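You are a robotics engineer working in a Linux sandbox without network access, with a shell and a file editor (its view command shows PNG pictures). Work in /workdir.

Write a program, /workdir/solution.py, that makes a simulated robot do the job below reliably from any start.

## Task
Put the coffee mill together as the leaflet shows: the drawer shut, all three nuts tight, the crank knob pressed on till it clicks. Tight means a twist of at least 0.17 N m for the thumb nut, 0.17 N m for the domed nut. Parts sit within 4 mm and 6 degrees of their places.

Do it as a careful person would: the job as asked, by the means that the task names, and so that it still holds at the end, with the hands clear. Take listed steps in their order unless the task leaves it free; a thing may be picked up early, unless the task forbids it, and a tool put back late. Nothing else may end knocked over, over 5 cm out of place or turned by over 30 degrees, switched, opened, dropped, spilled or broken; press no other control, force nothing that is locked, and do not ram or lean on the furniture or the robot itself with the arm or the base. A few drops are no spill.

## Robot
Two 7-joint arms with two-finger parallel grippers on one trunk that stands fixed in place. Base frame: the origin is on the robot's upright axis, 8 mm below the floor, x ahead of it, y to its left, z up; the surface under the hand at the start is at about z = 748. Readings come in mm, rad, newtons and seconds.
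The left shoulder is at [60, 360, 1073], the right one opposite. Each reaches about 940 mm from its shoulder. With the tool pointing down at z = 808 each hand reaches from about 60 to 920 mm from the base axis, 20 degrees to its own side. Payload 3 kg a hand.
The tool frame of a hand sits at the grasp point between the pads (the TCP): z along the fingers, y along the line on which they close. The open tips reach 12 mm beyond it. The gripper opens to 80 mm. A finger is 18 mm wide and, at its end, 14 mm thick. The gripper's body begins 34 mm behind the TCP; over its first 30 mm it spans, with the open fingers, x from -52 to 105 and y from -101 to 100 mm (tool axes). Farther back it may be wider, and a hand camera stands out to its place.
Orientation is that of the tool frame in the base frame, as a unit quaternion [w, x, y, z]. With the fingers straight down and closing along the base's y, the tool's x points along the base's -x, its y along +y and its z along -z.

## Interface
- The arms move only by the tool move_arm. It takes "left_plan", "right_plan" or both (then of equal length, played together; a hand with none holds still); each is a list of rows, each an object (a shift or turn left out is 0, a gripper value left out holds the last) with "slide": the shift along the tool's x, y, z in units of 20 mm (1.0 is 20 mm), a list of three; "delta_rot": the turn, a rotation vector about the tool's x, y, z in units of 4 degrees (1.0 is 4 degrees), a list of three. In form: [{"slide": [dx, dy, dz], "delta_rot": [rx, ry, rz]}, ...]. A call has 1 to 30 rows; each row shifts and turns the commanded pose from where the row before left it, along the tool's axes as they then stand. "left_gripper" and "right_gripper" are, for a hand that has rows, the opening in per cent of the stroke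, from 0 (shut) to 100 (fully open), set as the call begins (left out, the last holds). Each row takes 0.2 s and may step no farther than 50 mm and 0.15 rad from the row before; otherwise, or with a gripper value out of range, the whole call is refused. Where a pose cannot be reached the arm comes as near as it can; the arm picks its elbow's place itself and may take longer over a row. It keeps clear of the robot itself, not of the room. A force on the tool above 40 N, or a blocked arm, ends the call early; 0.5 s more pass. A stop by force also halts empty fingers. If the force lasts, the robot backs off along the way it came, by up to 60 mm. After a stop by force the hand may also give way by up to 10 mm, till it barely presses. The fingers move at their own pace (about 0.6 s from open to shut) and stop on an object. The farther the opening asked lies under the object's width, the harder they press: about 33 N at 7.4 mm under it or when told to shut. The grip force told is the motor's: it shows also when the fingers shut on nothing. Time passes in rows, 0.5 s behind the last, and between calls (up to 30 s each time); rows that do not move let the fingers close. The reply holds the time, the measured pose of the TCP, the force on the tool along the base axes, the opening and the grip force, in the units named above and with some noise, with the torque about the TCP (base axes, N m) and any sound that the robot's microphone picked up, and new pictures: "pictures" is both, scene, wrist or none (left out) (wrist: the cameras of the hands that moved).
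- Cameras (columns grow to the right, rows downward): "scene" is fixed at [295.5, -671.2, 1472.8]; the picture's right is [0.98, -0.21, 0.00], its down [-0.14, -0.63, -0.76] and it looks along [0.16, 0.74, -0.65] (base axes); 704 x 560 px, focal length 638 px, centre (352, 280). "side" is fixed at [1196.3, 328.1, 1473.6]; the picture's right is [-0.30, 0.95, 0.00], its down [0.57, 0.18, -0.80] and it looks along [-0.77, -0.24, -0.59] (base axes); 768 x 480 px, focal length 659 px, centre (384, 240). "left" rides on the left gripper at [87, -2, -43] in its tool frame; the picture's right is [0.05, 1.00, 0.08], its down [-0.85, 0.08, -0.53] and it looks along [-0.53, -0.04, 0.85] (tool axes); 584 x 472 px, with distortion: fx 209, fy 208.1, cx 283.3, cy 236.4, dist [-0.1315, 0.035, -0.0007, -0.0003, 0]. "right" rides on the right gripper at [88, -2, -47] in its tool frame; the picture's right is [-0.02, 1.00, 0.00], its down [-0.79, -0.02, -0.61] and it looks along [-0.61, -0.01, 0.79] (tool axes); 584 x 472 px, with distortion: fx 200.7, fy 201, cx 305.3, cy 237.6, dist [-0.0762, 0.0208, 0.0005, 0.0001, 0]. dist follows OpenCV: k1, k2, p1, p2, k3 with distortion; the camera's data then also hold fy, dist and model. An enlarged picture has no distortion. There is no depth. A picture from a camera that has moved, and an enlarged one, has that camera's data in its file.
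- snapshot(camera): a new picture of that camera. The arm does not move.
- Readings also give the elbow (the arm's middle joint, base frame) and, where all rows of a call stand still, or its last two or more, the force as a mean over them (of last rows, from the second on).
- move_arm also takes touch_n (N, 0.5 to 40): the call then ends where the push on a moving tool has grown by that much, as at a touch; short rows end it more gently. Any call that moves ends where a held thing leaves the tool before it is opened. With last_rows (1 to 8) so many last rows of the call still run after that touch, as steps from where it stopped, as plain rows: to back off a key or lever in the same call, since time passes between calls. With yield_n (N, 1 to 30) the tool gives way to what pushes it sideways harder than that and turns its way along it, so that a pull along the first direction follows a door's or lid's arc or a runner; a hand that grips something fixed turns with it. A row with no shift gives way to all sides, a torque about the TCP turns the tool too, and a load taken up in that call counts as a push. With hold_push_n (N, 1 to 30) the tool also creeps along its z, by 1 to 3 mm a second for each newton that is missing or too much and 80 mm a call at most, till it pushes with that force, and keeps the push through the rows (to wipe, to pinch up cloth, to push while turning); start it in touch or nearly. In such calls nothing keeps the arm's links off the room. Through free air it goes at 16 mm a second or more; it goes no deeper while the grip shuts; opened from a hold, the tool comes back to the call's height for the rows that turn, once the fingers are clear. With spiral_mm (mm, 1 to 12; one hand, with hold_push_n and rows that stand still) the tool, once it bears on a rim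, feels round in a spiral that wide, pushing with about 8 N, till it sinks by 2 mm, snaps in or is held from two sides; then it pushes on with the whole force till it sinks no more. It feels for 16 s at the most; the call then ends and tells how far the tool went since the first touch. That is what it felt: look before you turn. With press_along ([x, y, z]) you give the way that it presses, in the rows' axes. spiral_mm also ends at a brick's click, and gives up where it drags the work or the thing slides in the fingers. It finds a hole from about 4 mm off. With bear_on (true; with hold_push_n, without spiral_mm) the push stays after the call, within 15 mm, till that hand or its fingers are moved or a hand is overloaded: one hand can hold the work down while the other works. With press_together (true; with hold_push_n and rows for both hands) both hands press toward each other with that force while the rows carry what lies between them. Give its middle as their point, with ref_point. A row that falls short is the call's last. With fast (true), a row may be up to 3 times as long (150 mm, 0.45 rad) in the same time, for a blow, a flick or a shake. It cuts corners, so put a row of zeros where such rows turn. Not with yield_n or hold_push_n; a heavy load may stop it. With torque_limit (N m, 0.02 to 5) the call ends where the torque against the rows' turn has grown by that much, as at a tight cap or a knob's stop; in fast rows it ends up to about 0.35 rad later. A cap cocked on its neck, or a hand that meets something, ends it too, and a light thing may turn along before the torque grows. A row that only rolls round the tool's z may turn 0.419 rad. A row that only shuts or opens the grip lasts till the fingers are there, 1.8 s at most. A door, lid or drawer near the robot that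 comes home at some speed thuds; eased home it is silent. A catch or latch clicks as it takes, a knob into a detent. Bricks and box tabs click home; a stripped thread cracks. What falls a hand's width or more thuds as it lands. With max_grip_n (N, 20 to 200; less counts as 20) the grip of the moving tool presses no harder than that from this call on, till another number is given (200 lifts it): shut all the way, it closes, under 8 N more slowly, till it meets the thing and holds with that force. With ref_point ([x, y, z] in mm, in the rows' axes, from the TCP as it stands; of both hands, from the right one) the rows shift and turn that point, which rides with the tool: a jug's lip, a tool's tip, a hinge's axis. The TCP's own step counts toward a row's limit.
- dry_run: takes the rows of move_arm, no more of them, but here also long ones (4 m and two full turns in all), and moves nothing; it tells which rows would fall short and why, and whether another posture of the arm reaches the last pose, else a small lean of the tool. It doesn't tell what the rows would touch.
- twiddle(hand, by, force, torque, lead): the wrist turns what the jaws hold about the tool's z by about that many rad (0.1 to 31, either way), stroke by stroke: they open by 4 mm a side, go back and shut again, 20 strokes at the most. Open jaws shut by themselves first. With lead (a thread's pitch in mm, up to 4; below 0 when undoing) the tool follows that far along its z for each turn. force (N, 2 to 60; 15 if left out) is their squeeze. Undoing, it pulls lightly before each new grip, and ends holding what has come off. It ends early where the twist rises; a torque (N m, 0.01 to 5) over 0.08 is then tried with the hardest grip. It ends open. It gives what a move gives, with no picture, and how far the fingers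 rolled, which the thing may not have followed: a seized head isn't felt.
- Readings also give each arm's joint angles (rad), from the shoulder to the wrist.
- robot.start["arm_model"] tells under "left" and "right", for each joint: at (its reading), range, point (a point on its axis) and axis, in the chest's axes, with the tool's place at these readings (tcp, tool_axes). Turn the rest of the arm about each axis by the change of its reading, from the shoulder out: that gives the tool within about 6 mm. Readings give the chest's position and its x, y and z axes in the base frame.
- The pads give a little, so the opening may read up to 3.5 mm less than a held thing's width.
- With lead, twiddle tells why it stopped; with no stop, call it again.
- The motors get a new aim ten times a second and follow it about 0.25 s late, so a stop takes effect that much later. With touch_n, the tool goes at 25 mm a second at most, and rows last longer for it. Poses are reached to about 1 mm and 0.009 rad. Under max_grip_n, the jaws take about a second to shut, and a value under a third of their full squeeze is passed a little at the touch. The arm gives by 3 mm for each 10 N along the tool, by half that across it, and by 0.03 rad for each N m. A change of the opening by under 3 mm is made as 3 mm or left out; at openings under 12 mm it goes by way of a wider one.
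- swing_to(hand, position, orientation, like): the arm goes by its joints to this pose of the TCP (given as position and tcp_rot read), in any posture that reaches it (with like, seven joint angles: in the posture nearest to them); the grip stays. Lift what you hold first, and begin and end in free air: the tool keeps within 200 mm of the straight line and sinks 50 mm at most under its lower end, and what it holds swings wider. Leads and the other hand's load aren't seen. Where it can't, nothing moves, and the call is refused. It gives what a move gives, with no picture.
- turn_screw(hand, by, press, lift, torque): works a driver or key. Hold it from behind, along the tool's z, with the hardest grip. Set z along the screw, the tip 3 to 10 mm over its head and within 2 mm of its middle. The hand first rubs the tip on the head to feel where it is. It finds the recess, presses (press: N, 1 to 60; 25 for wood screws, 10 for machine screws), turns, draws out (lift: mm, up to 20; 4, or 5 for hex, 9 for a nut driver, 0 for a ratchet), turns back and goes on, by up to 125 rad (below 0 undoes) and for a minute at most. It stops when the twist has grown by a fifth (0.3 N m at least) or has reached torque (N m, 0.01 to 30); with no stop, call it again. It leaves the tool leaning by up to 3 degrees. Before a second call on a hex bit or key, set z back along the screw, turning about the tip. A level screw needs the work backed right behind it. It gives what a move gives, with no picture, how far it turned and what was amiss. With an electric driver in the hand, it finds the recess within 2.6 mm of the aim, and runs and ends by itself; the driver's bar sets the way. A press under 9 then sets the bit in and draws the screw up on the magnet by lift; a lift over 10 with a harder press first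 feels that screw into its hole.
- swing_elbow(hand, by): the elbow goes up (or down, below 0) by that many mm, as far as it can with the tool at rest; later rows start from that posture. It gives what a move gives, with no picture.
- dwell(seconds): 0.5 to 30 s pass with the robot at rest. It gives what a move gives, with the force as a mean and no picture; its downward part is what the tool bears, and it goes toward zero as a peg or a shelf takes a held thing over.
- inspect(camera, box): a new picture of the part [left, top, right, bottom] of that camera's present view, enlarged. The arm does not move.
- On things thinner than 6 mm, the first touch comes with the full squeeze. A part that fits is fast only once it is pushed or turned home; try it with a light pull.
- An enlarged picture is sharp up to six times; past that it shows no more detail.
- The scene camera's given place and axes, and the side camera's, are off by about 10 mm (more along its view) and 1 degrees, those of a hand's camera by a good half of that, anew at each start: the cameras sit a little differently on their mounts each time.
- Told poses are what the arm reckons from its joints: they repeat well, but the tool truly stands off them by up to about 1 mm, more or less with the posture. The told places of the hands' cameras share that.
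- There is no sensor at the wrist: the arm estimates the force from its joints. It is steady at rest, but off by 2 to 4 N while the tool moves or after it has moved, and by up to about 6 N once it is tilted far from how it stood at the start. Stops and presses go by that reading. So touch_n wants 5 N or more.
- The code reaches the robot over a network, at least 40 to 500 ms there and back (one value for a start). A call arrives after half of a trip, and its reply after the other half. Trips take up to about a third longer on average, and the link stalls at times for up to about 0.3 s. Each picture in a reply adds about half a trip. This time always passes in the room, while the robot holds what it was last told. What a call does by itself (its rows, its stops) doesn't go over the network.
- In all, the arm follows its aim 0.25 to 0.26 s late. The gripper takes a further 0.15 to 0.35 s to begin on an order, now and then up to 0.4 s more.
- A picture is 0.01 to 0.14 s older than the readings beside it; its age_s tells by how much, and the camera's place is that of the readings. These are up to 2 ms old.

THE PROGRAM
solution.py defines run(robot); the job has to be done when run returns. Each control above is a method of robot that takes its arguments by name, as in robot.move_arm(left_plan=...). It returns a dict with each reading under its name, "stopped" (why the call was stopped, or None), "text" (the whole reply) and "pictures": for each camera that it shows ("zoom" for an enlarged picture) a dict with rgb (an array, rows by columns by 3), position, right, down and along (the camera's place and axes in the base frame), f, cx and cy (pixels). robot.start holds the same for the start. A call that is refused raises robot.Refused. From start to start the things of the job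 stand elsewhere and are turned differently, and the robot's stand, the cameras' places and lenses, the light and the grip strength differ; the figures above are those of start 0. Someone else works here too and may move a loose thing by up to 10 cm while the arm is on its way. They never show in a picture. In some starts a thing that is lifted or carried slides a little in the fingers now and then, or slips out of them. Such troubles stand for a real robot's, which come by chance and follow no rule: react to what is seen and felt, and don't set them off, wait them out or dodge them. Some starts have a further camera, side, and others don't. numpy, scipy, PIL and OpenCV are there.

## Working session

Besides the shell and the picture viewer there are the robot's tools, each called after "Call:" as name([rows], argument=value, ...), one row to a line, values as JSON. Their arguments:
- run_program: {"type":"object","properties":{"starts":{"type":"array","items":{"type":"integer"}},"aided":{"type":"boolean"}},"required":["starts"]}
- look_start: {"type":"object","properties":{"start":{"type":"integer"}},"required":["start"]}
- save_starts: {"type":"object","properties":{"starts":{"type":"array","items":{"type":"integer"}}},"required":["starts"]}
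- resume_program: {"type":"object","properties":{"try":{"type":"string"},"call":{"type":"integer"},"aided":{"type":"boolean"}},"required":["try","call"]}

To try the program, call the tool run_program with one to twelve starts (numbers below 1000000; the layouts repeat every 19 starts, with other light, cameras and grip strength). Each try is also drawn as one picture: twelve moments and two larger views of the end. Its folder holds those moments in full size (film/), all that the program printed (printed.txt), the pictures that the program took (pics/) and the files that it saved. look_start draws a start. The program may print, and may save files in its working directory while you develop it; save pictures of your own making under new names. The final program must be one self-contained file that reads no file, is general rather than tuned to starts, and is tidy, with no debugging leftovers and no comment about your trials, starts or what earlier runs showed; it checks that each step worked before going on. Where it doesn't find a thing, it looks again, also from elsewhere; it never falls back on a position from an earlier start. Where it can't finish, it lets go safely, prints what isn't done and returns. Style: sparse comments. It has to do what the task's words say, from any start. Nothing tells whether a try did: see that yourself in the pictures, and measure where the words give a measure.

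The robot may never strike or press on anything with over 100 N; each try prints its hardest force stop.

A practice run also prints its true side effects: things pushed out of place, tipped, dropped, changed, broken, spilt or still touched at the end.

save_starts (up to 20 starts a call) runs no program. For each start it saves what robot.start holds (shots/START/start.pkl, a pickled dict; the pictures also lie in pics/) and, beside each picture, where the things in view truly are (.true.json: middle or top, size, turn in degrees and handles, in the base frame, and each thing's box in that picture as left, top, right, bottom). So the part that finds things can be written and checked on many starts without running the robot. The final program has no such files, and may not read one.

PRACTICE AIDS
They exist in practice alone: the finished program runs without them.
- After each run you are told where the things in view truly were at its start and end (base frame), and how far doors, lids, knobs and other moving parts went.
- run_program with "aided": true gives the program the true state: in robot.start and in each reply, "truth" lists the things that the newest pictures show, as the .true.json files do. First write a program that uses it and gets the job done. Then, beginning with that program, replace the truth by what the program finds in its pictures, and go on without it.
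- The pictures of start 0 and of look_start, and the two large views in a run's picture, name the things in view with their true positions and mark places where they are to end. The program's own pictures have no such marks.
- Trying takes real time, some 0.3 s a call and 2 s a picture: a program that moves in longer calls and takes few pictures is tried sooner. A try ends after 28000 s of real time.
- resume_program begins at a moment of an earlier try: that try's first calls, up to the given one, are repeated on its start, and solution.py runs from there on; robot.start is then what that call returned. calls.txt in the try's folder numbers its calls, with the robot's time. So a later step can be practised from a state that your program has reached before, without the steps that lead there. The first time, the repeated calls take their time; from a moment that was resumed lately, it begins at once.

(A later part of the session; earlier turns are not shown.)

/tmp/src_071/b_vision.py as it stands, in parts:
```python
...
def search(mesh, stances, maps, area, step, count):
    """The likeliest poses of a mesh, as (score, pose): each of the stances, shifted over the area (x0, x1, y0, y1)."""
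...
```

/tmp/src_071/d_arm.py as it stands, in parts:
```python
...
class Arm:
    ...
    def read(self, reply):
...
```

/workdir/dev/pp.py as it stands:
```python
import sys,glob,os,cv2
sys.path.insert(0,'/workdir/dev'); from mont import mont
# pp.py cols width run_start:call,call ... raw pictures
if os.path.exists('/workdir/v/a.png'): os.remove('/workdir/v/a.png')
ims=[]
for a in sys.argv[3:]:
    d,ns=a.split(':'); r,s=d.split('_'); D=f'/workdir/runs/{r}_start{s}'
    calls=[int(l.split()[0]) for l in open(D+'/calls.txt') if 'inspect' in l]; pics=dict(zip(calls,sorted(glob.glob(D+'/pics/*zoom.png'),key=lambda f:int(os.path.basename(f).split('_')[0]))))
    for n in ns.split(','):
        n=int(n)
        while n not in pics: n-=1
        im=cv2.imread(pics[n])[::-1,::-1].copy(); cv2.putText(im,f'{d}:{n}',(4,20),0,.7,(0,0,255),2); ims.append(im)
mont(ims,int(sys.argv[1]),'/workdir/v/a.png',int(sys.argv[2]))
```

```bash
cd /workdir && awk '/DROP crank/{f=1} /mounted knob/{print; exit} f' runs/074_start151/log.txt | grep -v "== saved\|  bias\|TROUBLE\|  see \|swung" | cut -c1-200; grep -n -i "snap\|click\|crack" runs/074_start151/log.txt | head
```

```text
#### DROP crank from 60 [ 735.78 -179.08  804.15] yaw 170.1 tilt 0.0 t=1596 n=914
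the right arm stopped: the held thing left the tool; trying again
 find crank [([736.0, -179.0], 0.54), ([736.0, -179.0], 0.51), ([658.0, -176.0], 0.42)]
take crank right 1.3 lean 0 open 14 t=1613 n=929
  width 20.5 20.2 31.0 z -0.7
  inhand [ 0.08  0.15 -0.13] yaw 0.0 tilt 0.0 0.7 20.5 vs grip [ 0.2  -0.12 -0.36] yaw -0.4 tilt 0.2
  mill [0.49 0.12 0.03] yaw -0.1 tilt 0.0 0.64
  mill [ 0.22  0.25 -0.04] yaw 0.3 tilt 0.0 0.53
  host [-0.   -0.   53.07] yaw 0.5 tilt 0.1 [  0.19  -0.15 193.07] [(-106, 0.65), (-106, 0.65), (-105, 0.65), (-135, 0.49), (-80, 0.39), (-48, 0.48)] 
  inhand [-0.05  0.13  0.1 ] yaw -0.0 tilt 0.1 0.69 20.5 vs grip [ 0.17 -0.27 -0.46] yaw -0.3 tilt 0.2
  down to -0.09 [-1.01 -0.24] [-0.8  0.7  1.3] t=1647 n=949
  mill [-0.4  -0.27 -0.04] yaw -0.2 tilt 0.0 0.7
  over crank [ -0.26   0.01 168.95] yaw 0.4 tilt 4.5 [0.69, 0.69, 0.69, 0.69, 0.66, 0.54, 0.41] 
 mounted crank [0.17 0.43 4.55] t=1652 n=955
take domed nut right 1.0 lean 0 open 14 t=1652 n=955
  width 20.0 20.6 31.2 z -1.6
#### DROP domed nut from 53 [ 679.57 -331.53  796.79] yaw 46.5 tilt 0.5 t=1670 n=967
the right arm stopped: the held thing left the tool; trying again
 find domed nut [([679.0, -331.0], 0.56), ([677.0, -331.0], 0.49), ([687.0, -331.0], 0.4)]
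take domed nut right 1.0 lean 0 open 14 t=1686 n=982
  width 20.0 20.6 31.3 z -0.8
  inhand [ 0.25 -0.08 -0.39] yaw 0.0 tilt 0.3 0.63 20.0 vs grip [-0.77  0.    0.11] yaw 0.5 tilt 0.6
  mill [ 0.07  0.02 -0.02] yaw -0.1 tilt 0.0 0.68
  mill [ 0.   -0.06  0.05] yaw -0.0 tilt 0.0 0.55
  host [-0.   -0.   53.03] yaw -1.7 tilt 0.3 [  0.55   0.31 193.03] [(-108, 0.62), (-122, 0.59), (-91, 0.56), (-137, 0.53), (-76, 0.53), (-64, 0.5)] 
  inhand [-0.02  0.13  0.61] yaw -0.2 tilt 0.1 0.65 20.0 vs grip [-0.71  0.12 -0.49] yaw 0.7 tilt 0.7
  down to 6.77 [-0.41 -0.02] [-0.5  0.1  1.7] t=1714 n=1002
  mill [-0.26  0.17 -0.08] yaw -0.0 tilt 0.0 0.67
  over domed nut [ -0.15   0.26 185.5 ] yaw -179.9 tilt 0.2 [0.69, 0.69, 0.69, 0.69] 
 mounted domed nut [6.33 0.65 0.16] t=1719 n=1008
  mill [0.12 0.1  0.24] yaw 0.1 tilt 0.0 0.68
  mill [-0.03 -0.1  -0.19] yaw -0.0 tilt 0.0 0.66
  come over [ -0.21  -0.01 185.37] yaw -179.9 tilt 0.1 0.68
   > 1730.8 left left hand out of reach, approached as far as the arm can: row 1
  elbow left 228 228 [ 0.52  0.07 -0.2   2.4   1.26  0.76 -2.15] (np.float64(0.5266550112358291), np.float64(0.17906535491117861))
  post (np.float64(0.14591874561081453), np.float64(0.11089922107027027)) [ 0.9  1.5 -0.9]
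   stroke 80 6.2 19.6 [-1.  -0.3 -0.4] 0.26 False
   stroke 80 6.0 19.6 [-1.7 -0.1  1.2] 0.19 False
   stroke 80 5.8 19.6 [-0.4  0.1  1. ] 0.2 False
   stroke 80 5.5 19.6 [-1.  -0.3  1.3] 0.22 False
   stroke 80 5.3 19.6 [-0.7  0.7  0.8] 0.1 False
   stroke 80 5.1 19.6 [-1.9 -1.9  1.4] 0.22 False
   stroke 80 4.9 19.6 [-2.2 -2.1  2.7] 0.15 False
   stroke 80 4.6 20.0 [0.  0.7 1.1] 0.2 False
   stroke 80 4.4 20.2 [-1.3 -1.3  2.2] 0.07 False
   stroke 80 4.2 20.0 [-3.  -2.   0.5] 0.13 False
   stroke 80 4.0 19.6 [0.3 0.9 1.7] 0.05 False
   stroke 80 3.8 19.6 [-1.5 -0.4  1.1] 0.22 False
   stroke 80 3.5 19.6 [-1.1  0.9  1. ] 0.06 False
   stroke 80 3.3 19.6 [-0.8  2.2 -0.2] 0.14 False
   stroke 80 3.1 20.0 [-1.7  0.   1.4] 0.1 False
   stroke 80 2.9 20.2 [-0.2  0.2  1. ] 0.1 False
   stroke 80 2.6 20.0 [-0.4  0.9  0.6] 0.03 False
   stroke 80 2.4 19.6 [-3.4 -2.2  1.3] 0.02 False
   stroke 80 2.2 19.6 [-0.7  0.6 -0.2] 0.08 False
   stroke 80 2.0 19.6 [-1.   0.4  0.8] 0.19 False
   stroke 80 1.8 19.6 [0.2 0.2 1.4] 0.06 False
   stroke 80 1.5 19.6 [-0.9  0.8  1. ] 0.11 False
   stroke 80 1.3 19.6 [-2.6 -0.7  0.9] 0.11 False
   stroke 80 1.1 19.6 [-0.3  1.5  1.3] 0.14 False
   stroke 80 0.9 19.6 [-0.6  0.5  0.9] 0.11 False
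   stroke 80 0.6 19.6 [-0.4  0.6  2.4] 0.16 False
   stroke 80 0.4 20.0 [-0.5 -0.8  1.5] 0.15 False
   stroke 80 0.2 20.2 [-0.5  0.6  1.1] -0.03 False
   stroke 80 -0.0 20.2 [-1.3 -0.4  1.3] 0.03 False
   stroke 80 -0.2 19.6 [-0.2  0.3  0.2] 0.05 False
   > 1877.4 right stopped in row 4 (right hand): the torque grew by the amount asked; the commanded pose is now the measured one
   stroke 4 -0.5 19.6 [-0.6  0.6  0.7] 0.11 True
   > 1882.4 right stopped in row 9 (right hand): the torque grew by the amount asked; the commanded pose is now the measured one
   stroke 37 -0.5 19.6 [0.1 1.5 1.7] 0.07 True
   stroke 80 -0.5 19.6 [-2.6  2.   0.9] 0.09 False
   stroke 80 -0.5 19.6 [-0.4  1.8  1.4] 0.1 False
  mill [-0.3   0.14 -0.01] yaw -0.2 tilt 0.0 0.56
  over domed nut [ -0.05   0.16 179.55] yaw 0.0 tilt 0.3 [0.71, 0.7, 0.7] 
  crank [  0.72   0.11 168.83] yaw -142.6 tilt 0.0 0.58    
  mill [ 0.36 -0.34  0.24] yaw 0.2 tilt 0.0 0.64
  mill [-0.1  -0.32 -0.27] yaw 0.3 tilt 0.0 0.61
  mill [ 0.08 -0.07  0.14] yaw -0.2 tilt 0.0 0.54
  come over [  0.13   0.65 179.57] yaw 2.4 tilt 0.1 0.68
  crank [ -0.45   0.59 168.64] yaw -31.3 tilt 0.4 0.58    
  mill [-0.19  0.33  0.07] yaw -0.1 tilt 0.0 0.66
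  mill [0.09 0.08 0.28] yaw -0.1 tilt 0.0 0.65
  mill [-0.09  0.06 -0.29] yaw -0.0 tilt 0.0 0.61
  come over [ -0.28   0.13 179.64] yaw 113.7 tilt 0.3 0.67
  crank [ -0.46   0.31 168.75] yaw -8.8 tilt 0.5 0.65    
  mill [ 0.05  0.1  -0.03] yaw 0.1 tilt 0.0 0.68
  mill [-0.08 -0.    0.04] yaw -0.2 tilt 0.0 0.67
  mill [-0.05 -0.03 -0.17] yaw 0.1 tilt 0.0 0.65
  come over [ -0.31  -0.01 179.62] yaw 136.2 tilt 0.4 0.68
  crank [ -0.32  -0.02 168.8 ] yaw -0.3 tilt 0.5 0.64    
  mill [0.12 0.06 0.13] yaw 0.0 tilt 0.0 0.69
carry knob to [ 357.59 -156.62  754.1 ] yaw -60.0 tilt 78.9
take knob left 1.5 lean 0 open 14 t=1972 n=1142
  width 28.3 28.7 31.3 z -0.5
#### DROP knob from 26 [ 316.41 -140.62  780.35] yaw -157.8 tilt 78.9 t=1999 n=1156
the left arm stopped: the held thing left the tool; trying again
 find knob [([315.0, -140.0], 0.61), ([343.0, -127.0], 0.51), ([337.0, -155.0], 0.39)]
carry knob to [ 357.59 -156.62  754.1 ] yaw -60.0 tilt 78.9
take knob left 1.1 lean 0 open 14 t=2017 n=1171
  width 28.3 28.7 31.3 z -0.9
  inhand [-0.36  0.07  0.01] yaw 0.2 tilt 1.1 0.68 28.3 vs grip [-0.19 -0.15 -0.12] yaw -1.1 tilt 0.7
  set down [-0.72 -0.3  -0.89] yaw 0.2 tilt 0.3
take knob right 5.6 lean 37 open 14 t=2045 n=1189
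  width 28.3 28.7 31.0 z -0.4
   > 2074.8 right right hand out of reach, approached as far as the arm can: row 1
  elbow right -215 -214 [ 0.09 -0.15  0.3   2.47  1.16  0.65 -1.8 ] (np.float64(0.6485515488384951), np.float64(0.2815327533721077))
  inhand [-0.63 -0.28 -0.09] yaw -0.1 tilt 0.9 0.69 28.3 vs grip [ 0.62 -0.38 -0.  ] yaw 0.3 tilt 1.1
  mill [0.42 0.24 0.03] yaw 0.0 tilt 0.0 0.6
  mill [-0.08 -0.17 -0.06] yaw -0.0 tilt 0.0 0.54
  host [ -0.28   0.17 168.4 ] yaw -0.5 tilt 0.5 [  0.89   0.41 308.39] [(-107, 0.47), (-109, 0.26), (-103, 0.18), (-115, 0.14), (-99, 0.18), (-95, 0.14)] 
  inhand [-0.42  0.28 -0.22] yaw 0.0 tilt 0.7 0.68 28.3 vs grip [ 0.78 -0.08  0.11] yaw 0.3 tilt 1.8
  down to 9.56 [ 0.18 -0.42] [-1.2  1.4  2.1] t=2085 n=1214
  mill [-0.58 -0.17 -0.32] yaw 0.2 tilt 0.0 0.56
  host [ -0.24   0.18 168.42] yaw -0.9 tilt 0.5 [  0.93   0.41 308.41] [(-107, 0.13), (-112, 0.16), (-103, 0.17), (-115, 0.17), (-97, 0.18), (-95, 0.15)] 
  over knob [ 88.36  -0.85 175.54] yaw 180.0 tilt 0.2 [0.21, 0.41, 0.22, 0.21, 0.22, 0.2] 
 mounted knob [-0.99  4.27  0.18] t=2090 n=1220
```

```bash
cd /workdir && sed -n 1204,1221p runs/074_start151/calls.txt | tr '\n' ';'; python3 dev/pp.py 3 520 074_151:1207,1209,1210,1217,1219,1220
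```

```text
1204 2074.8 s swing_elbow;1205 2074.9 s inspect;1206 2075.2 s inspect;1207 2075.4 s inspect;1208 2077.3 s move_arm;1209 2077.4 s inspect;1210 2078.6 s inspect;1211 2080.4 s move_arm;1212 2081.4 s move_arm;1213 2082.4 s move_arm;1214 2085.0 s move_arm;1215 2086.4 s move_arm;1216 2088.2 s move_arm;1217 2088.4 s inspect;1218 2090.1 s move_arm;1219 2090.2 s inspect;1220 2090.4 s inspect;1221 2092.3 s move_arm;
```

View /workdir/v/a.png

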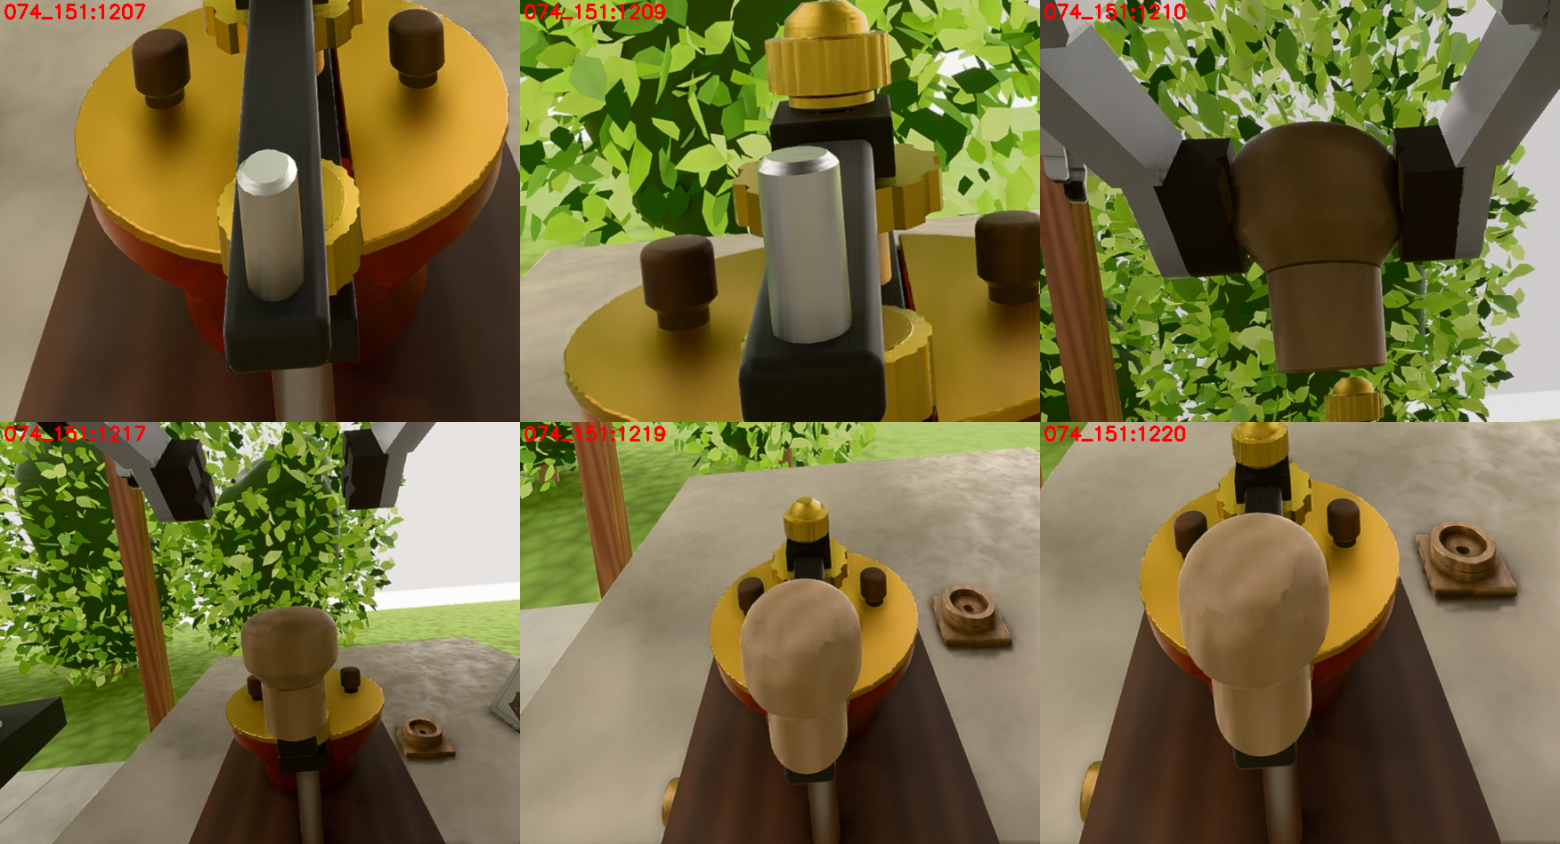

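```bash
cd /workdir && cat > dev/t_tight.py <<'EOF'
import glob,re,sys,numpy as np
for f in sorted(sum((glob.glob(f'runs/{p}*/log.txt') for p in sys.argv[2:]),[])):
    L=open(f).read().splitlines(); S=[]; 
    for i,l in enumerate(L):
        m=re.match(r'   stroke (\S+) (\S+) (\S+) \[.*\] (\S+) (\w+)',l)
        if m: S.append((int(m[1]),float(m[2]),float(m[3]),float(m[4]),m[5]=='True'))
        m=re.match(r'  over (domed|thumb) nut \[(.*?)\]',l)
        if m and S:
            if m[1]==sys.argv[1]:
                k=next((j for j,s in enumerate(S) if s[1]<=-0.4),len(S))
                free=[s[3] for s in S[max(k-8,0):k]]
                cr=[re.search(r'yaw (\S+)',x)[1] for x in L[i:i+30] if x.startswith('  crank')] if m[1]=='domed' else ''
                print(f[5:-8].replace('_start',':'),f'free {np.mean(free):.2f}' if free else 'free -','|',' '.join(f'{s[0]}{"!" if s[4] else ""}:{s[3]-np.mean(free or [0]):.2f}'.replace('0.','.') for s in S[k:]),'|',*cr)
            S=[]
EOF
python3 dev/t_tight.py domed 05[2-9] 06 07
```

```text
052:107 free -0.04 | 80:.04 60:.06 80:.08 11!:-.01 11!:-.01 80:.24 80:.01 | -8.6 1.0
052:109 free -0.09 | 22!:-.06 47!:-.09 80:.22 80:.06 | -15.5 1.0
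052:110 free 0.08 | 60:.13 80:.03 60:.08 80:.07 6!:.06 10!:-.05 80:.24 80:.11 | -4.2 1.4
052:111 free 0.11 | 4!:-.10 9!:-.01 80:.11 80:.15 | -123.6 1.3
052:112 free 0.15 | 60:-.12 80:.14 60:-.10 80:-.12 60:-.18 80:-.09 60:.13 80:.20 10!:-.11 10!:-.13 80:.26 80:.10 | 75.6 1.1
052:113 free 0.04 | 60:-.00 80:-.01 60:-.01 80:.13 13!:.05 13!:.07 80:.29 80:.24 | -134.0 1.4
052:117 free 0.06 | 60:.08 80:.20 5!:.10 38!:.05 80:.35 80:.08 | -40.2 0.7
061:138 free 0.21 | 5!:-.02 8!:-.13 80:.00 80:-.05 | -122.0 1.1
061:139 free 0.10 | 80:-.18 8!:.05 5!:-.02 80:.24 80:.20 | -122.9 -2.9 1.4
061:140 free -0.03 | 80:.14 21!:.04 53!:.08 80:.17 80:.15 | -13.3 1.2
061:141 free 0.03 | 60:-.04 80:.10 6!:.02 34!:.10 80:.27 80:.22 | -54.3 1.7
061:142 free -0.06 | 23!:.08 60:.21 80:.10 3!:.05 6!:-.07 80:.05 80:-.01 | -99.9 -0.0 1.2
061:144 free 0.14 | 2!:-.01 3!:.06 80:.04 80:.21 | -21.6 0.8
061:145 free 0.24 | 80:.30 9!:-.00 7!:-.11 80:-.24 80:-.03 80:-.52 80:-.40 80:-.49 80:-.27 7!:-.44 26!:-.30 80:-.26 80:-.30 | -144.3 0.9
061:146 free -0.02 | 9!:.00 14!:.10 80:.34 80:.23 | -37.8 1.4
061:147 free -0.17 | 80:.12 13!:-.01 15!:-.04 80:.25 80:.04 | -15.2 0.6
061:149 free 0.06 | 60:.16 80:.23 7!:-.03 18!:-.02 80:.16 80:.31 | 38.1 0.9
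066:150 free 0.03 | 60:-.04 80:.05 60:-.11 80:.07 60:.07 80:.29 8!:-.10 11!:-.02 80:.13 80:-.10 | 72.7 1.1
066:151 free 0.12 | 60:.13 80:.04 1!:.14 60:-.04 80:.10 13!:-.07 26!:-.05 80:.28 80:.08 | -148.3 0.7
066:152 free -0.02 | 80:.04 60:.18 80:.25 19!:.06 24!:-.09 80:.18 80:.28 | -162.8 -3.2 2.0
066:153 free 0.17 | 80:.08 60:.11 80:-.03 23!:.04 60:.17 80:-.04 27!:-.00 25!:.29 80:.04 80:.15 | -139.4 0.3
066:154 free -0.06 | 53!:.08 60:.05 80:.17 9!:-.05 12!:-.00 80:.19 80:.23 | -66.0 1.0
066:155 free -0.01 | 60:-.00 80:.14 24!:-.03 11!:-.05 80:.28 80:.07 | -40.4 1.2
066:156 free 0.02 | 80:-.07 17!:-.02 16!:-.07 80:.24 80:.16 | -15.8 0.7
066:157 free 0.04 | 3!:-.09 9!:.03 80:-.19 80:-.06 | -119.5 2.2 1.3
066:158 free -0.01 | 60:.09 80:.24 7!:-.00 10!:.08 80:-.05 80:.01 | -121.6 0.7
066:159 free -0.05 | 6!:.04 13!:.08 80:.35 80:.05 | -13.5 0.9
066:160 free 0.02 | 80:-.06 60:.06 80:.17 35!:.13 1!:.16 80:.20 80:.24 | -53.8 -4.4 1.5
066:161 free -0.01 | 80:.02 60:.04 80:-.06 60:.07 80:.14 59!:.02 60:.19 80:.19 27!:-.07 31!:.04 80:.15 80:.18 | -100.1 0.0
068:167 free -0.05 | 80:.03 60:.04 80:.05 45!:-.01 9!:-.15 80:-.03 80:.14 | -145.3 1.7
068:168 free 0.08 | 80:-.04 60:.05 80:.04 52!:.06 5!:.14 80:.17 80:.22 | 38.8 2.4 0.6
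068:169 free 0.02 | 3!:-.04 5!:.02 80:-.03 80:-.07 | 75.2 0.7
068:172 free -0.01 | 60:.10 80:.15 6!:.00 9!:.00 80:-.09 80:.07 | -135.1 0.9
074:150 free 0.03 | 60:-.01 80:-.03 60:-.05 80:-.01 55!:.12 39!:.02 80:.24 80:-.06 | 75.6 1.1
074:151 free 0.09 | 4!:.02 37!:-.02 80:.00 80:.01 | -142.6 -31.3 -8.8 -0.3
074:152 free -0.00 | 80:.16 17!:-.03 22!:.02 80:.04 80:.11 | -164.8 -3.4 1.1
074:153 free 0.18 | 60:.03 80:.02 51!:.20 60:-.08 80:.19 60:.20 80:.24 6!:.08 8!:-.01 80:-.07 80:-.04 | -136.2 0.3
074:154 free -0.10 | 60:.05 80:.09 60:.04 80:.10 33!:.08 3!:.09 80:.39 80:.30 | -77.2 0.7
074:156 free 0.05 | 8!:-.02 10!:-.02 80:-.05 80:-.18 | -15.9 0.5
074:179 free 0.13 | 48!:-.03 15!:.00 80:.20 80:.13 | -53.9 -1.5 1.2
```

```bash
cd /workdir && cat dev/steps_nuts.py; ls -d runs/050* runs/051*; f=$(ls -d runs/051* | head -1); tail -40 $f/log.txt | cut -c1-260; python3 dev/t_tight.py thumb 066 074 | cut -c1-150
```

```text
B.insist(B.make_room)
real_screw=B.screw
def screw(arm,nut,fitting,first,last):
    ok=real_screw(arm,nut,fitting,first,last)
    seat=B.way_in(fitting,0.0)[:3,3]; grip=B.grips[nut.kind][0]
    tool=lambda yaw: tool_pose(seat+grip.G[2,3]*EZ,yaw)
    def rel():
        arm.look(apply(B.case.T,block(-100,100,-100,100,60,210).V)); L=TR['last']
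        t=min((t for t in L if t['name']==nut.kind),key=lambda t:norm(t['centre']-nut.middle))
        return [(t['yaw']-o['yaw'])%360 for o in L if o['name']==('crank arm' if fitting.host else 'mill case')]
    out=[rel()]
    for k in range(3):
        arm.follow([arm.aim,*map(tool,ramp(first,first-80,5))],rest=0,grip=0,max_grip_n=30)
        arm.go([arm.aim,*map(tool,ramp(first-80,first,23.5))],grip=grip.width+7); out.append(rel())
    print('##',nut.kind,ok,'after the program, then after each of three more strokes:',out)
    return ok
B.screw=screw
B.assemble(undone); B.withdraw(); print('DONE',now())
runs/050_start106
runs/051_start106
##  2150 post -0.268 -0.249 wrist 0.15 nut-crank 152.0 [65.0, -87.0, -93.0, 938.0] 21.4 25.5
##  2160 post -0.127 -0.109 wrist 0.07 nut-crank 151.0 [65.0, -86.0, -92.0, 938.0] 21.4 26.3
## open 0.046 [66.0, -85.0, -91.0, 938.0]
##  2170 post 0.058 0.058 wrist 0.03 nut-crank 151.0 [66.0, -85.0, -91.0, 938.0] 21.1 25.9
##  2180 post -0.078 -0.092 wrist 0.18 nut-crank 152.0 [65.0, -87.0, -92.0, 938.0] 20.8 25.6
##  2190 post -0.123 -0.119 wrist 0.02 nut-crank 151.0 [64.0, -87.0, -93.0, 938.0] 21.4 26.3
##  2200 post -0.019 -0.027 wrist 0.09 nut-crank 152.0 [66.0, -86.0, -91.0, 938.0] 21.4 25.9
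##  2210 post 0.049 0.049 wrist -0.15 nut-crank 151.0 [66.0, -85.0, -91.0, 938.0] 20.8 26.2
##  2220 post -0.211 -0.204 wrist 0.32 nut-crank 151.0 [64.0, -87.0, -93.0, 938.0] 20.8 26.2
##  2230 post -0.141 -0.134 wrist 0.23 nut-crank 151.0 [64.0, -87.0, -92.0, 938.0] 21.4 26.2
##  2240 post -0.015 0.01 wrist 0.12 nut-crank 151.0 [66.0, -85.0, -91.0, 938.0] 21.1 25.8
## open 0.04 [66.0, -85.0, -91.0, 938.0]
##  2250 post 0.163 0.161 wrist -0.07 nut-crank 151.0 [66.0, -85.0, -91.0, 938.0] 21.1 26.0
##  2260 post -0.2 -0.193 wrist 0.27 nut-crank 151.0 [64.0, -87.0, -93.0, 938.0] 20.8 26.1
##  2270 post -0.133 -0.141 wrist 0.25 nut-crank 151.0 [64.0, -87.0, -92.0, 938.0] 21.4 26.2
##  2280 post -0.101 -0.105 wrist 0.12 nut-crank 152.0 [66.0, -86.0, -91.0, 938.0] 21.4 25.7
##  2290 post 0.038 0.038 wrist -0.12 nut-crank 151.0 [67.0, -84.0, -90.0, 938.0] 20.8 26.0
##  2300 post -0.375 -0.37 wrist 0.27 nut-crank 151.0 [64.0, -87.0, -93.0, 938.0] 20.8 26.1
##  2310 post -0.195 -0.191 wrist 0.12 nut-crank 151.0 [64.0, -87.0, -93.0, 938.0] 21.4 26.3
##  2320 post -0.105 -0.036 wrist 0.06 nut-crank 151.0 [65.0, -86.0, -92.0, 938.0] 21.4 26.4
## open 0.065 [66.0, -85.0, -91.0, 938.0]
##  2330 post -0.035 -0.036 wrist -0.13 nut-crank 151.0 [66.0, -85.0, -91.0, 938.0] 21.1 25.9
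##  2340 post -0.189 -0.169 wrist -0.01 nut-crank 151.0 [64.0, -87.0, -93.0, 938.0] 20.8 26.3
##  2350 post -0.225 -0.235 wrist 0.07 nut-crank 151.0 [64.0, -87.0, -93.0, 938.0] 21.4 26.1
##  2360 post -0.061 -0.068 wrist -0.2 nut-crank 151.0 [65.0, -86.0, -91.0, 938.0] 21.4 26.4
##  2370 post -0.03 -0.021 wrist -0.15 nut-crank 151.0 [66.0, -85.0, -90.0, 938.0] 20.8 25.8
##  2380 post -0.212 -0.222 wrist 0.19 nut-crank 151.0 [64.0, -87.0, -93.0, 938.0] 20.8 26.5
##  2390 post -0.098 -0.078 wrist 0.09 nut-crank 151.0 [64.0, -87.0, -92.0, 938.0] 21.4 26.1
##  2400 post 0.022 0.052 wrist 0.02 nut-crank 151.0 [66.0, -85.0, -91.0, 938.0] 21.1 25.7
## open 0.148 [66.0, -85.0, -90.0, 938.0]
##  2410 post 0.069 0.062 wrist -0.02 nut-crank 151.0 [66.0, -85.0, -90.0, 938.0] 21.1 26.3
##  2420 post -0.216 -0.202 wrist 0.27 nut-crank 151.0 [64.0, -87.0, -92.0, 938.0] 20.8 26.4
##  2430 post -0.236 -0.219 wrist 0.16 nut-crank 151.0 [64.0, -87.0, -92.0, 938.0] 21.4 25.9
##  2440 post -0.147 -0.145 wrist 0.15 nut-crank 151.0 [65.0, -86.0, -91.0, 938.0] 21.4 25.5
##  2450 post 0.016 0.03 wrist 0.01 nut-crank 151.0 [66.0, -85.0, -90.0, 938.0] 20.8 26.4
##  2460 post -0.299 -0.293 wrist 0.42 nut-crank 151.0 [64.0, -87.0, -93.0, 938.0] 20.8 26.5
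##  2470 post -0.21 -0.203 wrist 0.24 nut-crank 151.0 [64.0, -87.0, -92.0, 938.0] 21.4 26.4
##  2480 post -0.095 -0.07 wrist 0.02 nut-crank 151.0 [65.0, -86.0, -91.0, 938.0] 21.4 26.2
  mill [-0.03  0.11 -0.13] yaw 0.2 tilt 0.0 0.61
  over domed nut [  0.35  -0.53 190.54] yaw 0.1 tilt 0.1 [0.65, 0.64, 0.64] T: d[-0.34  0.89  0.32] yaw 131 tilt 0
066:150 free 0.15 | 1!:-.05 1!:.04 80:.05 80:.12 |
066:150 free 0.06 | 60:.09 260:-.03 15!:.09 14!:-.05 80:-.02 80:.07 |
066:151 free -0.02 | 2!:-.01 36!:-.05 80:.21 80:.18 |
066:151 free 0.09 | 60:.09 260:.02 60:.09 260:.07 13!:.03 13!:.13 80:-.03 80:-.09 |
066:152 free 0.06 | 25!:.03 24!:-.15 80:.09 80:-.04 |
066:152 free -0.00 | 15!:.12 12!:.04 80:.01 80:-.08 |
066:153 free 0.25 | 0!:.10 1!:.00 80:.12 80:.12 |
066:153 free 0.07 | 1!:-.06 1!:-.07 80:-.12 80:.08 |
066:154 free -0.08 | 26!:-.00 1!:-.14 80:.06 80:.06 |
066:154 free -0.07 | 1!:-.16 1!:-.09 80:-.01 80:.06 |
066:155 free 0.02 | 17!:-.10 19!:-.06 80:.01 80:-.03 |
066:155 free 0.04 | 260:-.12 60:.11 260:.06 1!:-.07 27!:.07 80:.03 80:.21 |
066:156 free -0.02 | 0!:.03 1!:.03 80:.08 80:.16 |
066:156 free -0.01 | 2!:-.06 60!:-.06 80:-.04 80:-.07 |
066:157 free 0.03 | 4!:-.14 1!:-.08 80:.02 80:.06 |
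066:157 free 0.06 | 23!:.18 21!:.20 80:.05 80:.06 |
066:158 free -0.01 | 1!:.08 1!:-.10 80:.04 80:.05 |
066:158 free 0.14 | 0!:.01 0!:-.11 80:.32 80:-.15 |
066:159 free 0.04 | 1!:-.21 1!:.12 80:.20 80:.26 |
066:159 free -0.05 | 1!:-.24 1!:-.04 80:.21 80:.24 |
066:160 free 0.07 | 60:-.02 260:-.06 1!:.04 2!:-.04 80:-.02 80:.13 |
066:160 free 0.03 | 0!:-.08 0!:-.07 80:-.01 80:.16 |
066:161 free 0.03 | 51!:.15 60:.21 260:-.11 14!:.01 18!:.18 80:-.07 80:-.11 |
066:161 free 0.02 | 27!:.18 60:.15 260:.08 25!:-.16 26!:.06 80:.02 80:.12 |
074:150 free 0.14 | 4!:-.10 1!:-.03 80:.15 80:-.07 |
074:150 free 0.09 | 17!:-.14 30!:-.07 80:.13 80:-.07 |
074:151 free 0.00 | 60:-.11 260:.11 60:.07 260:.13 2!:-.07 13!:-.07 75!:-.07 260:.13 0!:-.06 2!:.05 80:.03 80:.01 |
074:151 free 0.13 | 60:-.06 260:-.11 24!:-.03 16!:-.07 80:-.13 80:-.16 |
074:152 free -0.08 | 1!:.17 29!:-.00 80:.11 80:.08 |
074:152 free -0.00 | 60:-.05 260:.03 60:-.02 260:-.03 60:.03 260:.08 |
074:152 free 0.08 | 60:.20 260:-.02 22!:-.16 24!:-.01 80:-.07 80:.00 |
074:153 free 0.17 | 1!:-.10 2!:-.13 80:.12 80:.22 |
074:153 free 0.13 | 6!:-.21 8!:.05 80:-.02 80:.06 |
074:154 free -0.02 | 1!:-.04 1!:-.14 80:-.09 80:.06 |
074:154 free -0.07 | 21!:.00 21!:.15 80:.01 80:.01 |
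074:155 free 0.04 | 13!:-.07 13!:.15 80:-.04 80:.05 |
074:155 free 0.03 | 8!:.01 56!:-.15 80:-.04 80:.18 |
074:156 free 0.00 | 1!:-.00 1!:-.10 80:.08 80:.10 |
074:156 free 0.01 | 23!:.18 59!:-.12 80:-.07 80:-.07 |
074:179 free 0.27 | 5!:-.05 60:.29 260:-.03 0!:-.13 4!:-.25 80:-.11 80:-.07 |
074:179 free 0.24 | 0!:-.18 0!:.04 80:-.01 80:.27 |
```

```bash
cd /workdir && python3 - <<'EOF'
import glob,re
out=[]
for f in sorted(glob.glob('runs/0[3-7]*/log.txt')):
    L=open(f).read().splitlines()
    for i,l in enumerate(L[:-2]):
        if l.startswith('   stroke') and L[i+1].startswith('  mill'):
            m=re.match(r'  mill \[(.*?)\] yaw (\S+) tilt \S+ (\S+)',L[i+1]); out.append((f[5:-8],L[i+2][7:12],float(m[2]),float(m[3])))
print(len(out),[o for o in out if abs(o[2])>1.2 or o[3]<0.4])
EOF
grep "^##" runs/051_start106/log.txt | awk '/open/{printf "\n"; next} {printf "%s(%s,%s) ", $(NF-1), $6, $8}' | cut -c1-200; grep -rli "crack\|strip" runs/0*/log.txt runs/0*/printed.txt 2>/dev/null | head; cat dev/trace.py
```

```text
174 [('035_start32', 'thumb', -1.3, 0.57)]
-87.0,([-124.0,,-87.0,) -87.0,([156.0,,-87.0,) -87.0,([76.0,,-87.0,) -87.0,([-3.0,,-87.0,) -87.0,([-83.0,,-87.0,) -87.0,([-163.0,,-87.0,) 4.31(,) 4.09(,) 3.87(,) 3.65(,) 3.42(,) 3.2(,) 2.98(,) 2.76(,)
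21.4(wrist,nut-crank) 21.4(wrist,nut-crank) 21.4(wrist,nut-crank) 21.4(wrist,nut-crank) 21.4(wrist,nut-crank) 21.4(wrist,nut-crank) 21.4(wrist,nut-crank) 21.4(wrist,nut-crank) 
21.4(wrist,nut-crank) 20.8(wrist,nut-crank) 20.8(wrist,nut-crank) 20.8(wrist,nut-crank) 20.8(wrist,nut-crank) 20.8(wrist,nut-crank) 20.8(wrist,nut-crank) 21.1(wrist,nut-crank) 
20.8(wrist,nut-crank) 20.8(wrist,nut-crank) 21.4(wrist,nut-crank) 21.4(wrist,nut-crank) 20.8(wrist,nut-crank) 20.8(wrist,nut-crank) 21.4(wrist,nut-crank) 21.4(wrist,nut-crank) 
21.1(wrist,nut-crank) 20.8(wrist,nut-crank) 21.4(wrist,nut-crank) 21.4(wrist,nut-crank) 20.8(wrist,nut-crank) 20.8(wrist,nut-crank) 21.4(wrist,nut-crank) 21.1(wrist,nut-crank) 
21.1(wrist,nut-crank) 20.8(wrist,nut-crank) 21.4(wrist,nut-crank) 21.4(wrist,nut-crank) 20.8(wrist,nut-crank) 20.8(wrist,nut-crank) 21.4(wrist,nut-crank) 21.4(wrist,nut-crank) 
21.1(wrist,nut-crank) 20.8(wrist,nut-crank) 21.4(wrist,nut-crank) 21.4(wrist,nut-crank) 20.8(wrist,nut-crank) 20.8(wrist,nut-crank) 21.4(wrist,nut-crank) 21.1(wrist,nut-crank) 
21.1(wrist,nut-crank) 20.8(wrist,nut-crank) 21.4(wrist,nut-crank) 21.4(wrist,nut-crank) 20.8(wrist,nut-crank) 20.8(wrist,nut-crank) 21.4(wrist,nut-crank) 21.4(wrist,nut-crank) 


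import pickle, os, time
TR = dict(n=0, truth={}, pics=[], draw=True)
np.set_printoptions(precision=2, suppress=True, linewidth=200)
def draw(view, solids, others=(), gam=0.6, cols=((255, 0, 0), (0, 200, 0), (255, 0, 255), (0, 0, 255)), im=None):
    if im is None: im = np.ascontiguousarray((255 * (view.rgb[..., ::-1] / 255.) ** gam).astype(np.uint8))
    for i, (m, T) in enumerate(solids):
        P, _ = outline(m, T, view, list(others) + view.blockers, spacing=4, most=2000)
        for u in view.project(apply(T, P)): cv2.circle(im, tuple((u * 16).round().astype(int)), 9, cols[i % len(cols)], -1, cv2.LINE_AA, 4)
    return im
def trace_fit(mesh, T0, T, views, others, q):
    if not TR['draw']: return
    os.makedirs('fit', exist_ok=True)
    for v in views[-1:]:
        im = np.ascontiguousarray(draw(v, [(mesh, T)], others)[::-1, ::-1]); TR['n'] += 1
        cv2.putText(im, f"{TR['n']} q{q:.2f} {T[:3,3]-T0[:3,3]} {np.degrees(rotvec(T[:3,:3]@T0[:3,:3].T))}", (4, 16), 0, .5, (0, 0, 255), 1, cv2.LINE_AA)
        cv2.imwrite(f"fit/{getattr(TR.get('robot'),'n',0):04d}_{TR['n']%100:02d}.jpg", im)
def now(): return f"t={TR.get('t',0):.0f} n={getattr(TR.get('robot'),'n',0)}"
def trace_reply(arm, r):
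    TR['t'] = r['t']
    extra = [l for l in r['text'].split('\n') if l and not l.startswith(('left_', 'right_', 'chest', 't:', 'truth', 'stops so far', 'left joints allow', 'right joints allow')) and 'changed by as much as was asked' not in l]
    if extra: print('   >', r['t'], arm.side, ' | '.join(extra)[:400])
def trace_picture(arm, r):
    for t in r.get('truth') or []: TR['truth'].setdefault(t['name'], []).append(t)
    TR['last'] = r.get('truth')
def ps(T): return f"{T[:3,3]} yaw {yaw_of(T):.1f} tilt {angle(T[:3,2],EZ):.1f}"
```

```bash
cd /workdir && grep -n -B32 -A22 "the thumb nut is not tight" runs/074_start152/log.txt | grep -v "== saved\|TROUBLE" | cut -c1-170; grep -n -B8 "the fingers lost the thumb" runs/074_start151/log.txt | cut -c1-200
```

```text
270-  see thumb nut [ 627.49 -219.83  745.91] yaw 31.2 tilt 0.0 0.54 -0.23
271-  see thumb nut [ 627.25 -220.    745.9 ] yaw 33.6 tilt 0.0 0.53 -0.17
272-  width 22.3 22.1 30.1 z -0.5
273-  bias [-0.26  0.02  0.25] yaw 0.1 tilt 0.3
274-  inhand [-0.31  0.18 -0.35] yaw -0.2 tilt 1.5 0.4 22.3 vs grip [1.16 0.26 0.08] yaw 0.2 tilt 1.4
275-  mill [0.27 0.1  0.19] yaw -0.1 tilt 0.0 0.66
276-  mill [-0.65 -0.11 -0.08] yaw -0.3 tilt 0.0 0.62
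277-  inhand [ 0.65 -0.3  -0.45] yaw 0.0 tilt 1.6 0.44 22.3 vs grip [ 0.08 -0.05  0.51] yaw 0.1 tilt 0.3
278-  down to 4.11 [ 0.36 -0.04] [-0.9 -1.9  0.6] t=1039 n=633
279-  mill [ 0.18 -0.14  0.38] yaw -0.0 tilt 0.0 0.63
280-  over thumb nut [-58.25  -0.07 155.95] yaw -179.8 tilt 0.6 [0.66, 0.66, 0.66, 0.66] 
281- mounted thumb nut [4.34 1.17 0.59] t=1044 n=639
283-  mill [ 0.42  0.37 -0.22] yaw 0.3 tilt 0.0 0.67
284-  mill [-0.33 -0.16  0.35] yaw -0.2 tilt 0.0 0.64
285-  come over [-58.31  -0.09 155.87] yaw -179.8 tilt 0.6 0.66
286-   stroke 260 4.3 21.8 [-3.7 -6.7 -1.2] 0.02 False
287-   stroke 260 3.5 21.8 [-1.6 -4.2  1.8] 0.03 False
288-   stroke 260 2.8 21.8 [-1.5 -3.5  0.4] 0.01 False
289-   stroke 260 2.1 21.8 [-4.2 -4.6  0.2] 0.03 False
290-   stroke 260 1.4 21.8 [-2.5 -5.5 -0.5] -0.02 False
291-   stroke 260 0.6 21.8 [-3.1 -4.3  0.9] -0.1 False
292-   stroke 260 -0.1 21.8 [-3.4 -5.1 -1.3] 0.0 False
293-   stroke 60 -0.8 22.2 [ 2.1 -1.   0.8] -0.05 False
294-   stroke 260 -0.8 21.8 [-2.7 -5.5  0. ] 0.03 False
295-   stroke 60 -0.8 21.8 [-0.6 -0.2 -0.3] -0.02 False
296-   stroke 260 -0.8 22.2 [-0.2 -6.4  1.2] -0.03 False
297-   stroke 60 -0.8 21.8 [-0.3 -1.   0.7] 0.03 False
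298-   stroke 260 -0.8 22.3 [-2.6 -4.1  0. ] 0.08 False
299-  mill [-0.29  0.09  0.01] yaw -0.2 tilt 0.0 0.58
300-  over thumb nut [-58.48  -0.11 149.13] yaw -0.9 tilt 0.3 [0.66, 0.3, 0.3] 
301-fit_part>tighten
302:the thumb nut is not tight; trying again
305-  mill [ 0.52  0.08 -0.72] yaw 0.3 tilt 0.0 0.68
306-  on mill? [-59.5    0.26 148.75] yaw 0.5 tilt 0.3 0.64
308-  mill [-0.25 -0.05  0.33] yaw -0.0 tilt 0.0 0.68
309-  mill [0.18 0.11 0.18] yaw 0.2 tilt 0.0 0.6
310-  come over [-59.51   0.11 148.67] yaw 0.5 tilt 0.1 0.66
311-   stroke 260 0 22.3 [ 0.2 -6.4  0.5] 0.08 False
312-   stroke 60 -0.7 21.8 [1.1 0.8 1.8] 0.28 False
313-   stroke 260 -0.7 22.3 [-1.8 -4.4 -0.5] 0.06 False
314-   > 1215.8 right stopped in row 7 (right hand): the torque grew by the amount asked; the commanded pose is now the measured one
315-   stroke 22 -0.7 21.8 [-0.4 -1.9 -0.4] -0.08 True
316-   > 1220.2 right stopped in row 8 (right hand): the torque grew by the amount asked; the commanded pose is now the measured one
317-   stroke 24 -0.7 21.8 [-1.3 -2.1 -1.7] 0.07 True
318-   stroke 80 -0.7 22.5 [-0.5 -2.7 -0.7] 0.01 False
319-   stroke 80 -0.7 22.5 [ 0.1 -2.  -0.4] 0.08 False
320-  mill [-0.55 -0.05  0.12] yaw -0.3 tilt 0.0 0.6
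321-  over thumb nut [-58.67  -0.02 149.13] yaw 0.0 tilt 0.4 [0.66, 0.66, 0.31] 
323-take lid left 1.6 lean 0 open 14 t=1240 n=730
324-  see lid [ 341.43 -130.34  746.25] yaw -104.3 tilt 0.0 0.68 0.0
246-   stroke 260 -0.8 22.1 [-2.5 -8.8 -0.6] 0.13 False
247-   > 959.0 left stopped in row 4 (left hand): the torque grew by the amount asked; the commanded pose is now the measured one
248-   stroke 2 -0.8 22.1 [-0.6  1.3  0.6] -0.07 True
249-   > 962.9 left stopped in row 6 (left hand): the torque grew by the amount asked; the commanded pose is now the measured one
250-   stroke 13 -0.8 22.1 [ 0.4 -1.7 -0.8] -0.07 True
251-   > 968.0 left stopped in row 10 (left hand): the held thing left the tool; the commanded pose is now the measured one
252-   stroke 75 -0.8 0.0 [ 1.1  0.  -0.6] -0.07 True
253-fit_part>tighten>screw>stroke
254:the fingers lost the thumb nut; trying again
```

```bash
cd /workdir && python3 - <<'EOF'
import glob,re,itertools
for kind in ('thumb','domed'):
  for f in sorted(glob.glob('runs/074*/log.txt')+glob.glob('runs/066_start15[0-5]/log.txt')):
    S=[]
    for l in open(f):
        m=re.match(r'   stroke (\S+) (\S+) (\S+) \[.*\] (\S+) (\w+)',l)
        if m: S.append((float(m[2]),float(m[3]),m[5]=='True'))
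        m=re.match(r'  over (domed|thumb) nut',l)
        if m and S:
            if m[1]==kind:
                lo=min(s[1] for s in S if s[1]>5); d=lambda s: str(min(9,max(0,round((s[1]-lo)*10))))+'!'*s[2]
                print(kind,f[5:-8],lo,''.join(d(s) for s in S if s[0]>-0.4),'|',' '.join(d(s) for s in S if s[0]<=-0.4))
            S=[]
EOF
```

```text
thumb 066_start150 22.4 40688004888 | 2! 2! 8 8
thumb 066_start150 22.4 0000006884 | 8 4 0! 0! 6 6
thumb 066_start151 21.4 00000000007 | 5! 5! 7 7
thumb 066_start151 21.4 70000000000 | 7 0 7 0 0! 0! 0 0
thumb 066_start152 21.8 75000000007 | 0! 0! 8 8
thumb 066_start152 21.8 00000000001 | 0! 0! 3 3
thumb 066_start153 21.1 57005755 | 0! 0! 5 5
thumb 066_start153 21.1 55305755 | 0! 0! 3 5
thumb 066_start154 22.6 4038800688 | 0! 8! 8 8
thumb 066_start154 22.6 4004860088 | 8! 8! 8 8
thumb 066_start155 21.6 77005860 | 0! 0! 8 8
thumb 066_start155 21.4 896059829 | 9 2 9 9! 3! 9 9
thumb 074_start150 22.4 84048800488 | 8! 6! 8 8
thumb 074_start150 22.4 0000488006 | 0! 8! 8 8
thumb 074_start151 21.4 00000000007 | 0 7 0 7 7! 7! 0! 2! 2! 7 7
thumb 074_start151 21.4 2000000000 | 0 2 5! 0! 2 2
thumb 074_start152 21.8 80000000008 | 5! 0! 8 8
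thumb 074_start152 21.8 0000000 | 4 0 0 4 0 5
thumb 074_start152 21.8 5 | 0 5 0! 0! 7 7
thumb 074_start153 21.1 75003775 | 0! 0! 5 5
thumb 074_start153 21.1 730035730 | 0! 0! 0 0
thumb 074_start154 22.6 1000000008 | 6! 6! 9 9
thumb 074_start154 22.6 8006840068 | 0! 0! 8 8
thumb 074_start155 21.6 047500051 | 0! 1! 2 2
thumb 074_start155 21.6 004760030 | 0! 7! 0 0
thumb 074_start156 22.7 8503880058 | 5! 5! 8 8
thumb 074_start156 22.7 88500588088 | 0! 0! 8 8
thumb 074_start179 21.8 00888008888 | 8! 0 9 8! 9! 9 9
thumb 074_start179 21.8 0898008888 | 0! 0! 8 8
domed 066_start150 20.6 46600666026620686026620686006860 | 0 6 0 6 2 0 0! 0! 6 6
domed 066_start151 19.6 000046600466004640004640046400464 | 0 4 0! 0 0 0! 0! 2 0
domed 066_start152 19.9 0000057700577003770058500577005770 | 0 0 0 0! 0! 8 7
domed 066_start153 19.2 77205750057500575005750277000 | 7 0 7 0! 0 7 5! 0! 7 7
domed 066_start154 20.6 00585005850058500585005850057 | 7! 0 0 0! 0! 5 5
domed 066_start155 19.7 58711787117871178711787117 | 8 1 1! 7! 0 7
domed 074_start150 20.6 66206860266206860068600686006860 | 0 6 0 6 0! 0! 2 0
domed 074_start151 19.6 000000046400004640000000004660 | 0! 0! 0 0
domed 074_start152 19.9 00037500058700577005870037700037700 | 0 0! 0! 8 8
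domed 074_start153 19.2 770057700575005750057500 | 5 0 0! 7 0 0 0 0! 0! 0 0
domed 074_start154 20.6 0058500588404882058820478500 | 5 0 0 0 0! 0! 0 0
domed 074_start156 20.7 6993069930696306960069630696000060 | 0! 3! 0 0
domed 074_start179 20.0 70077704774077700777047740477000 | 0! 0! 7 7
```

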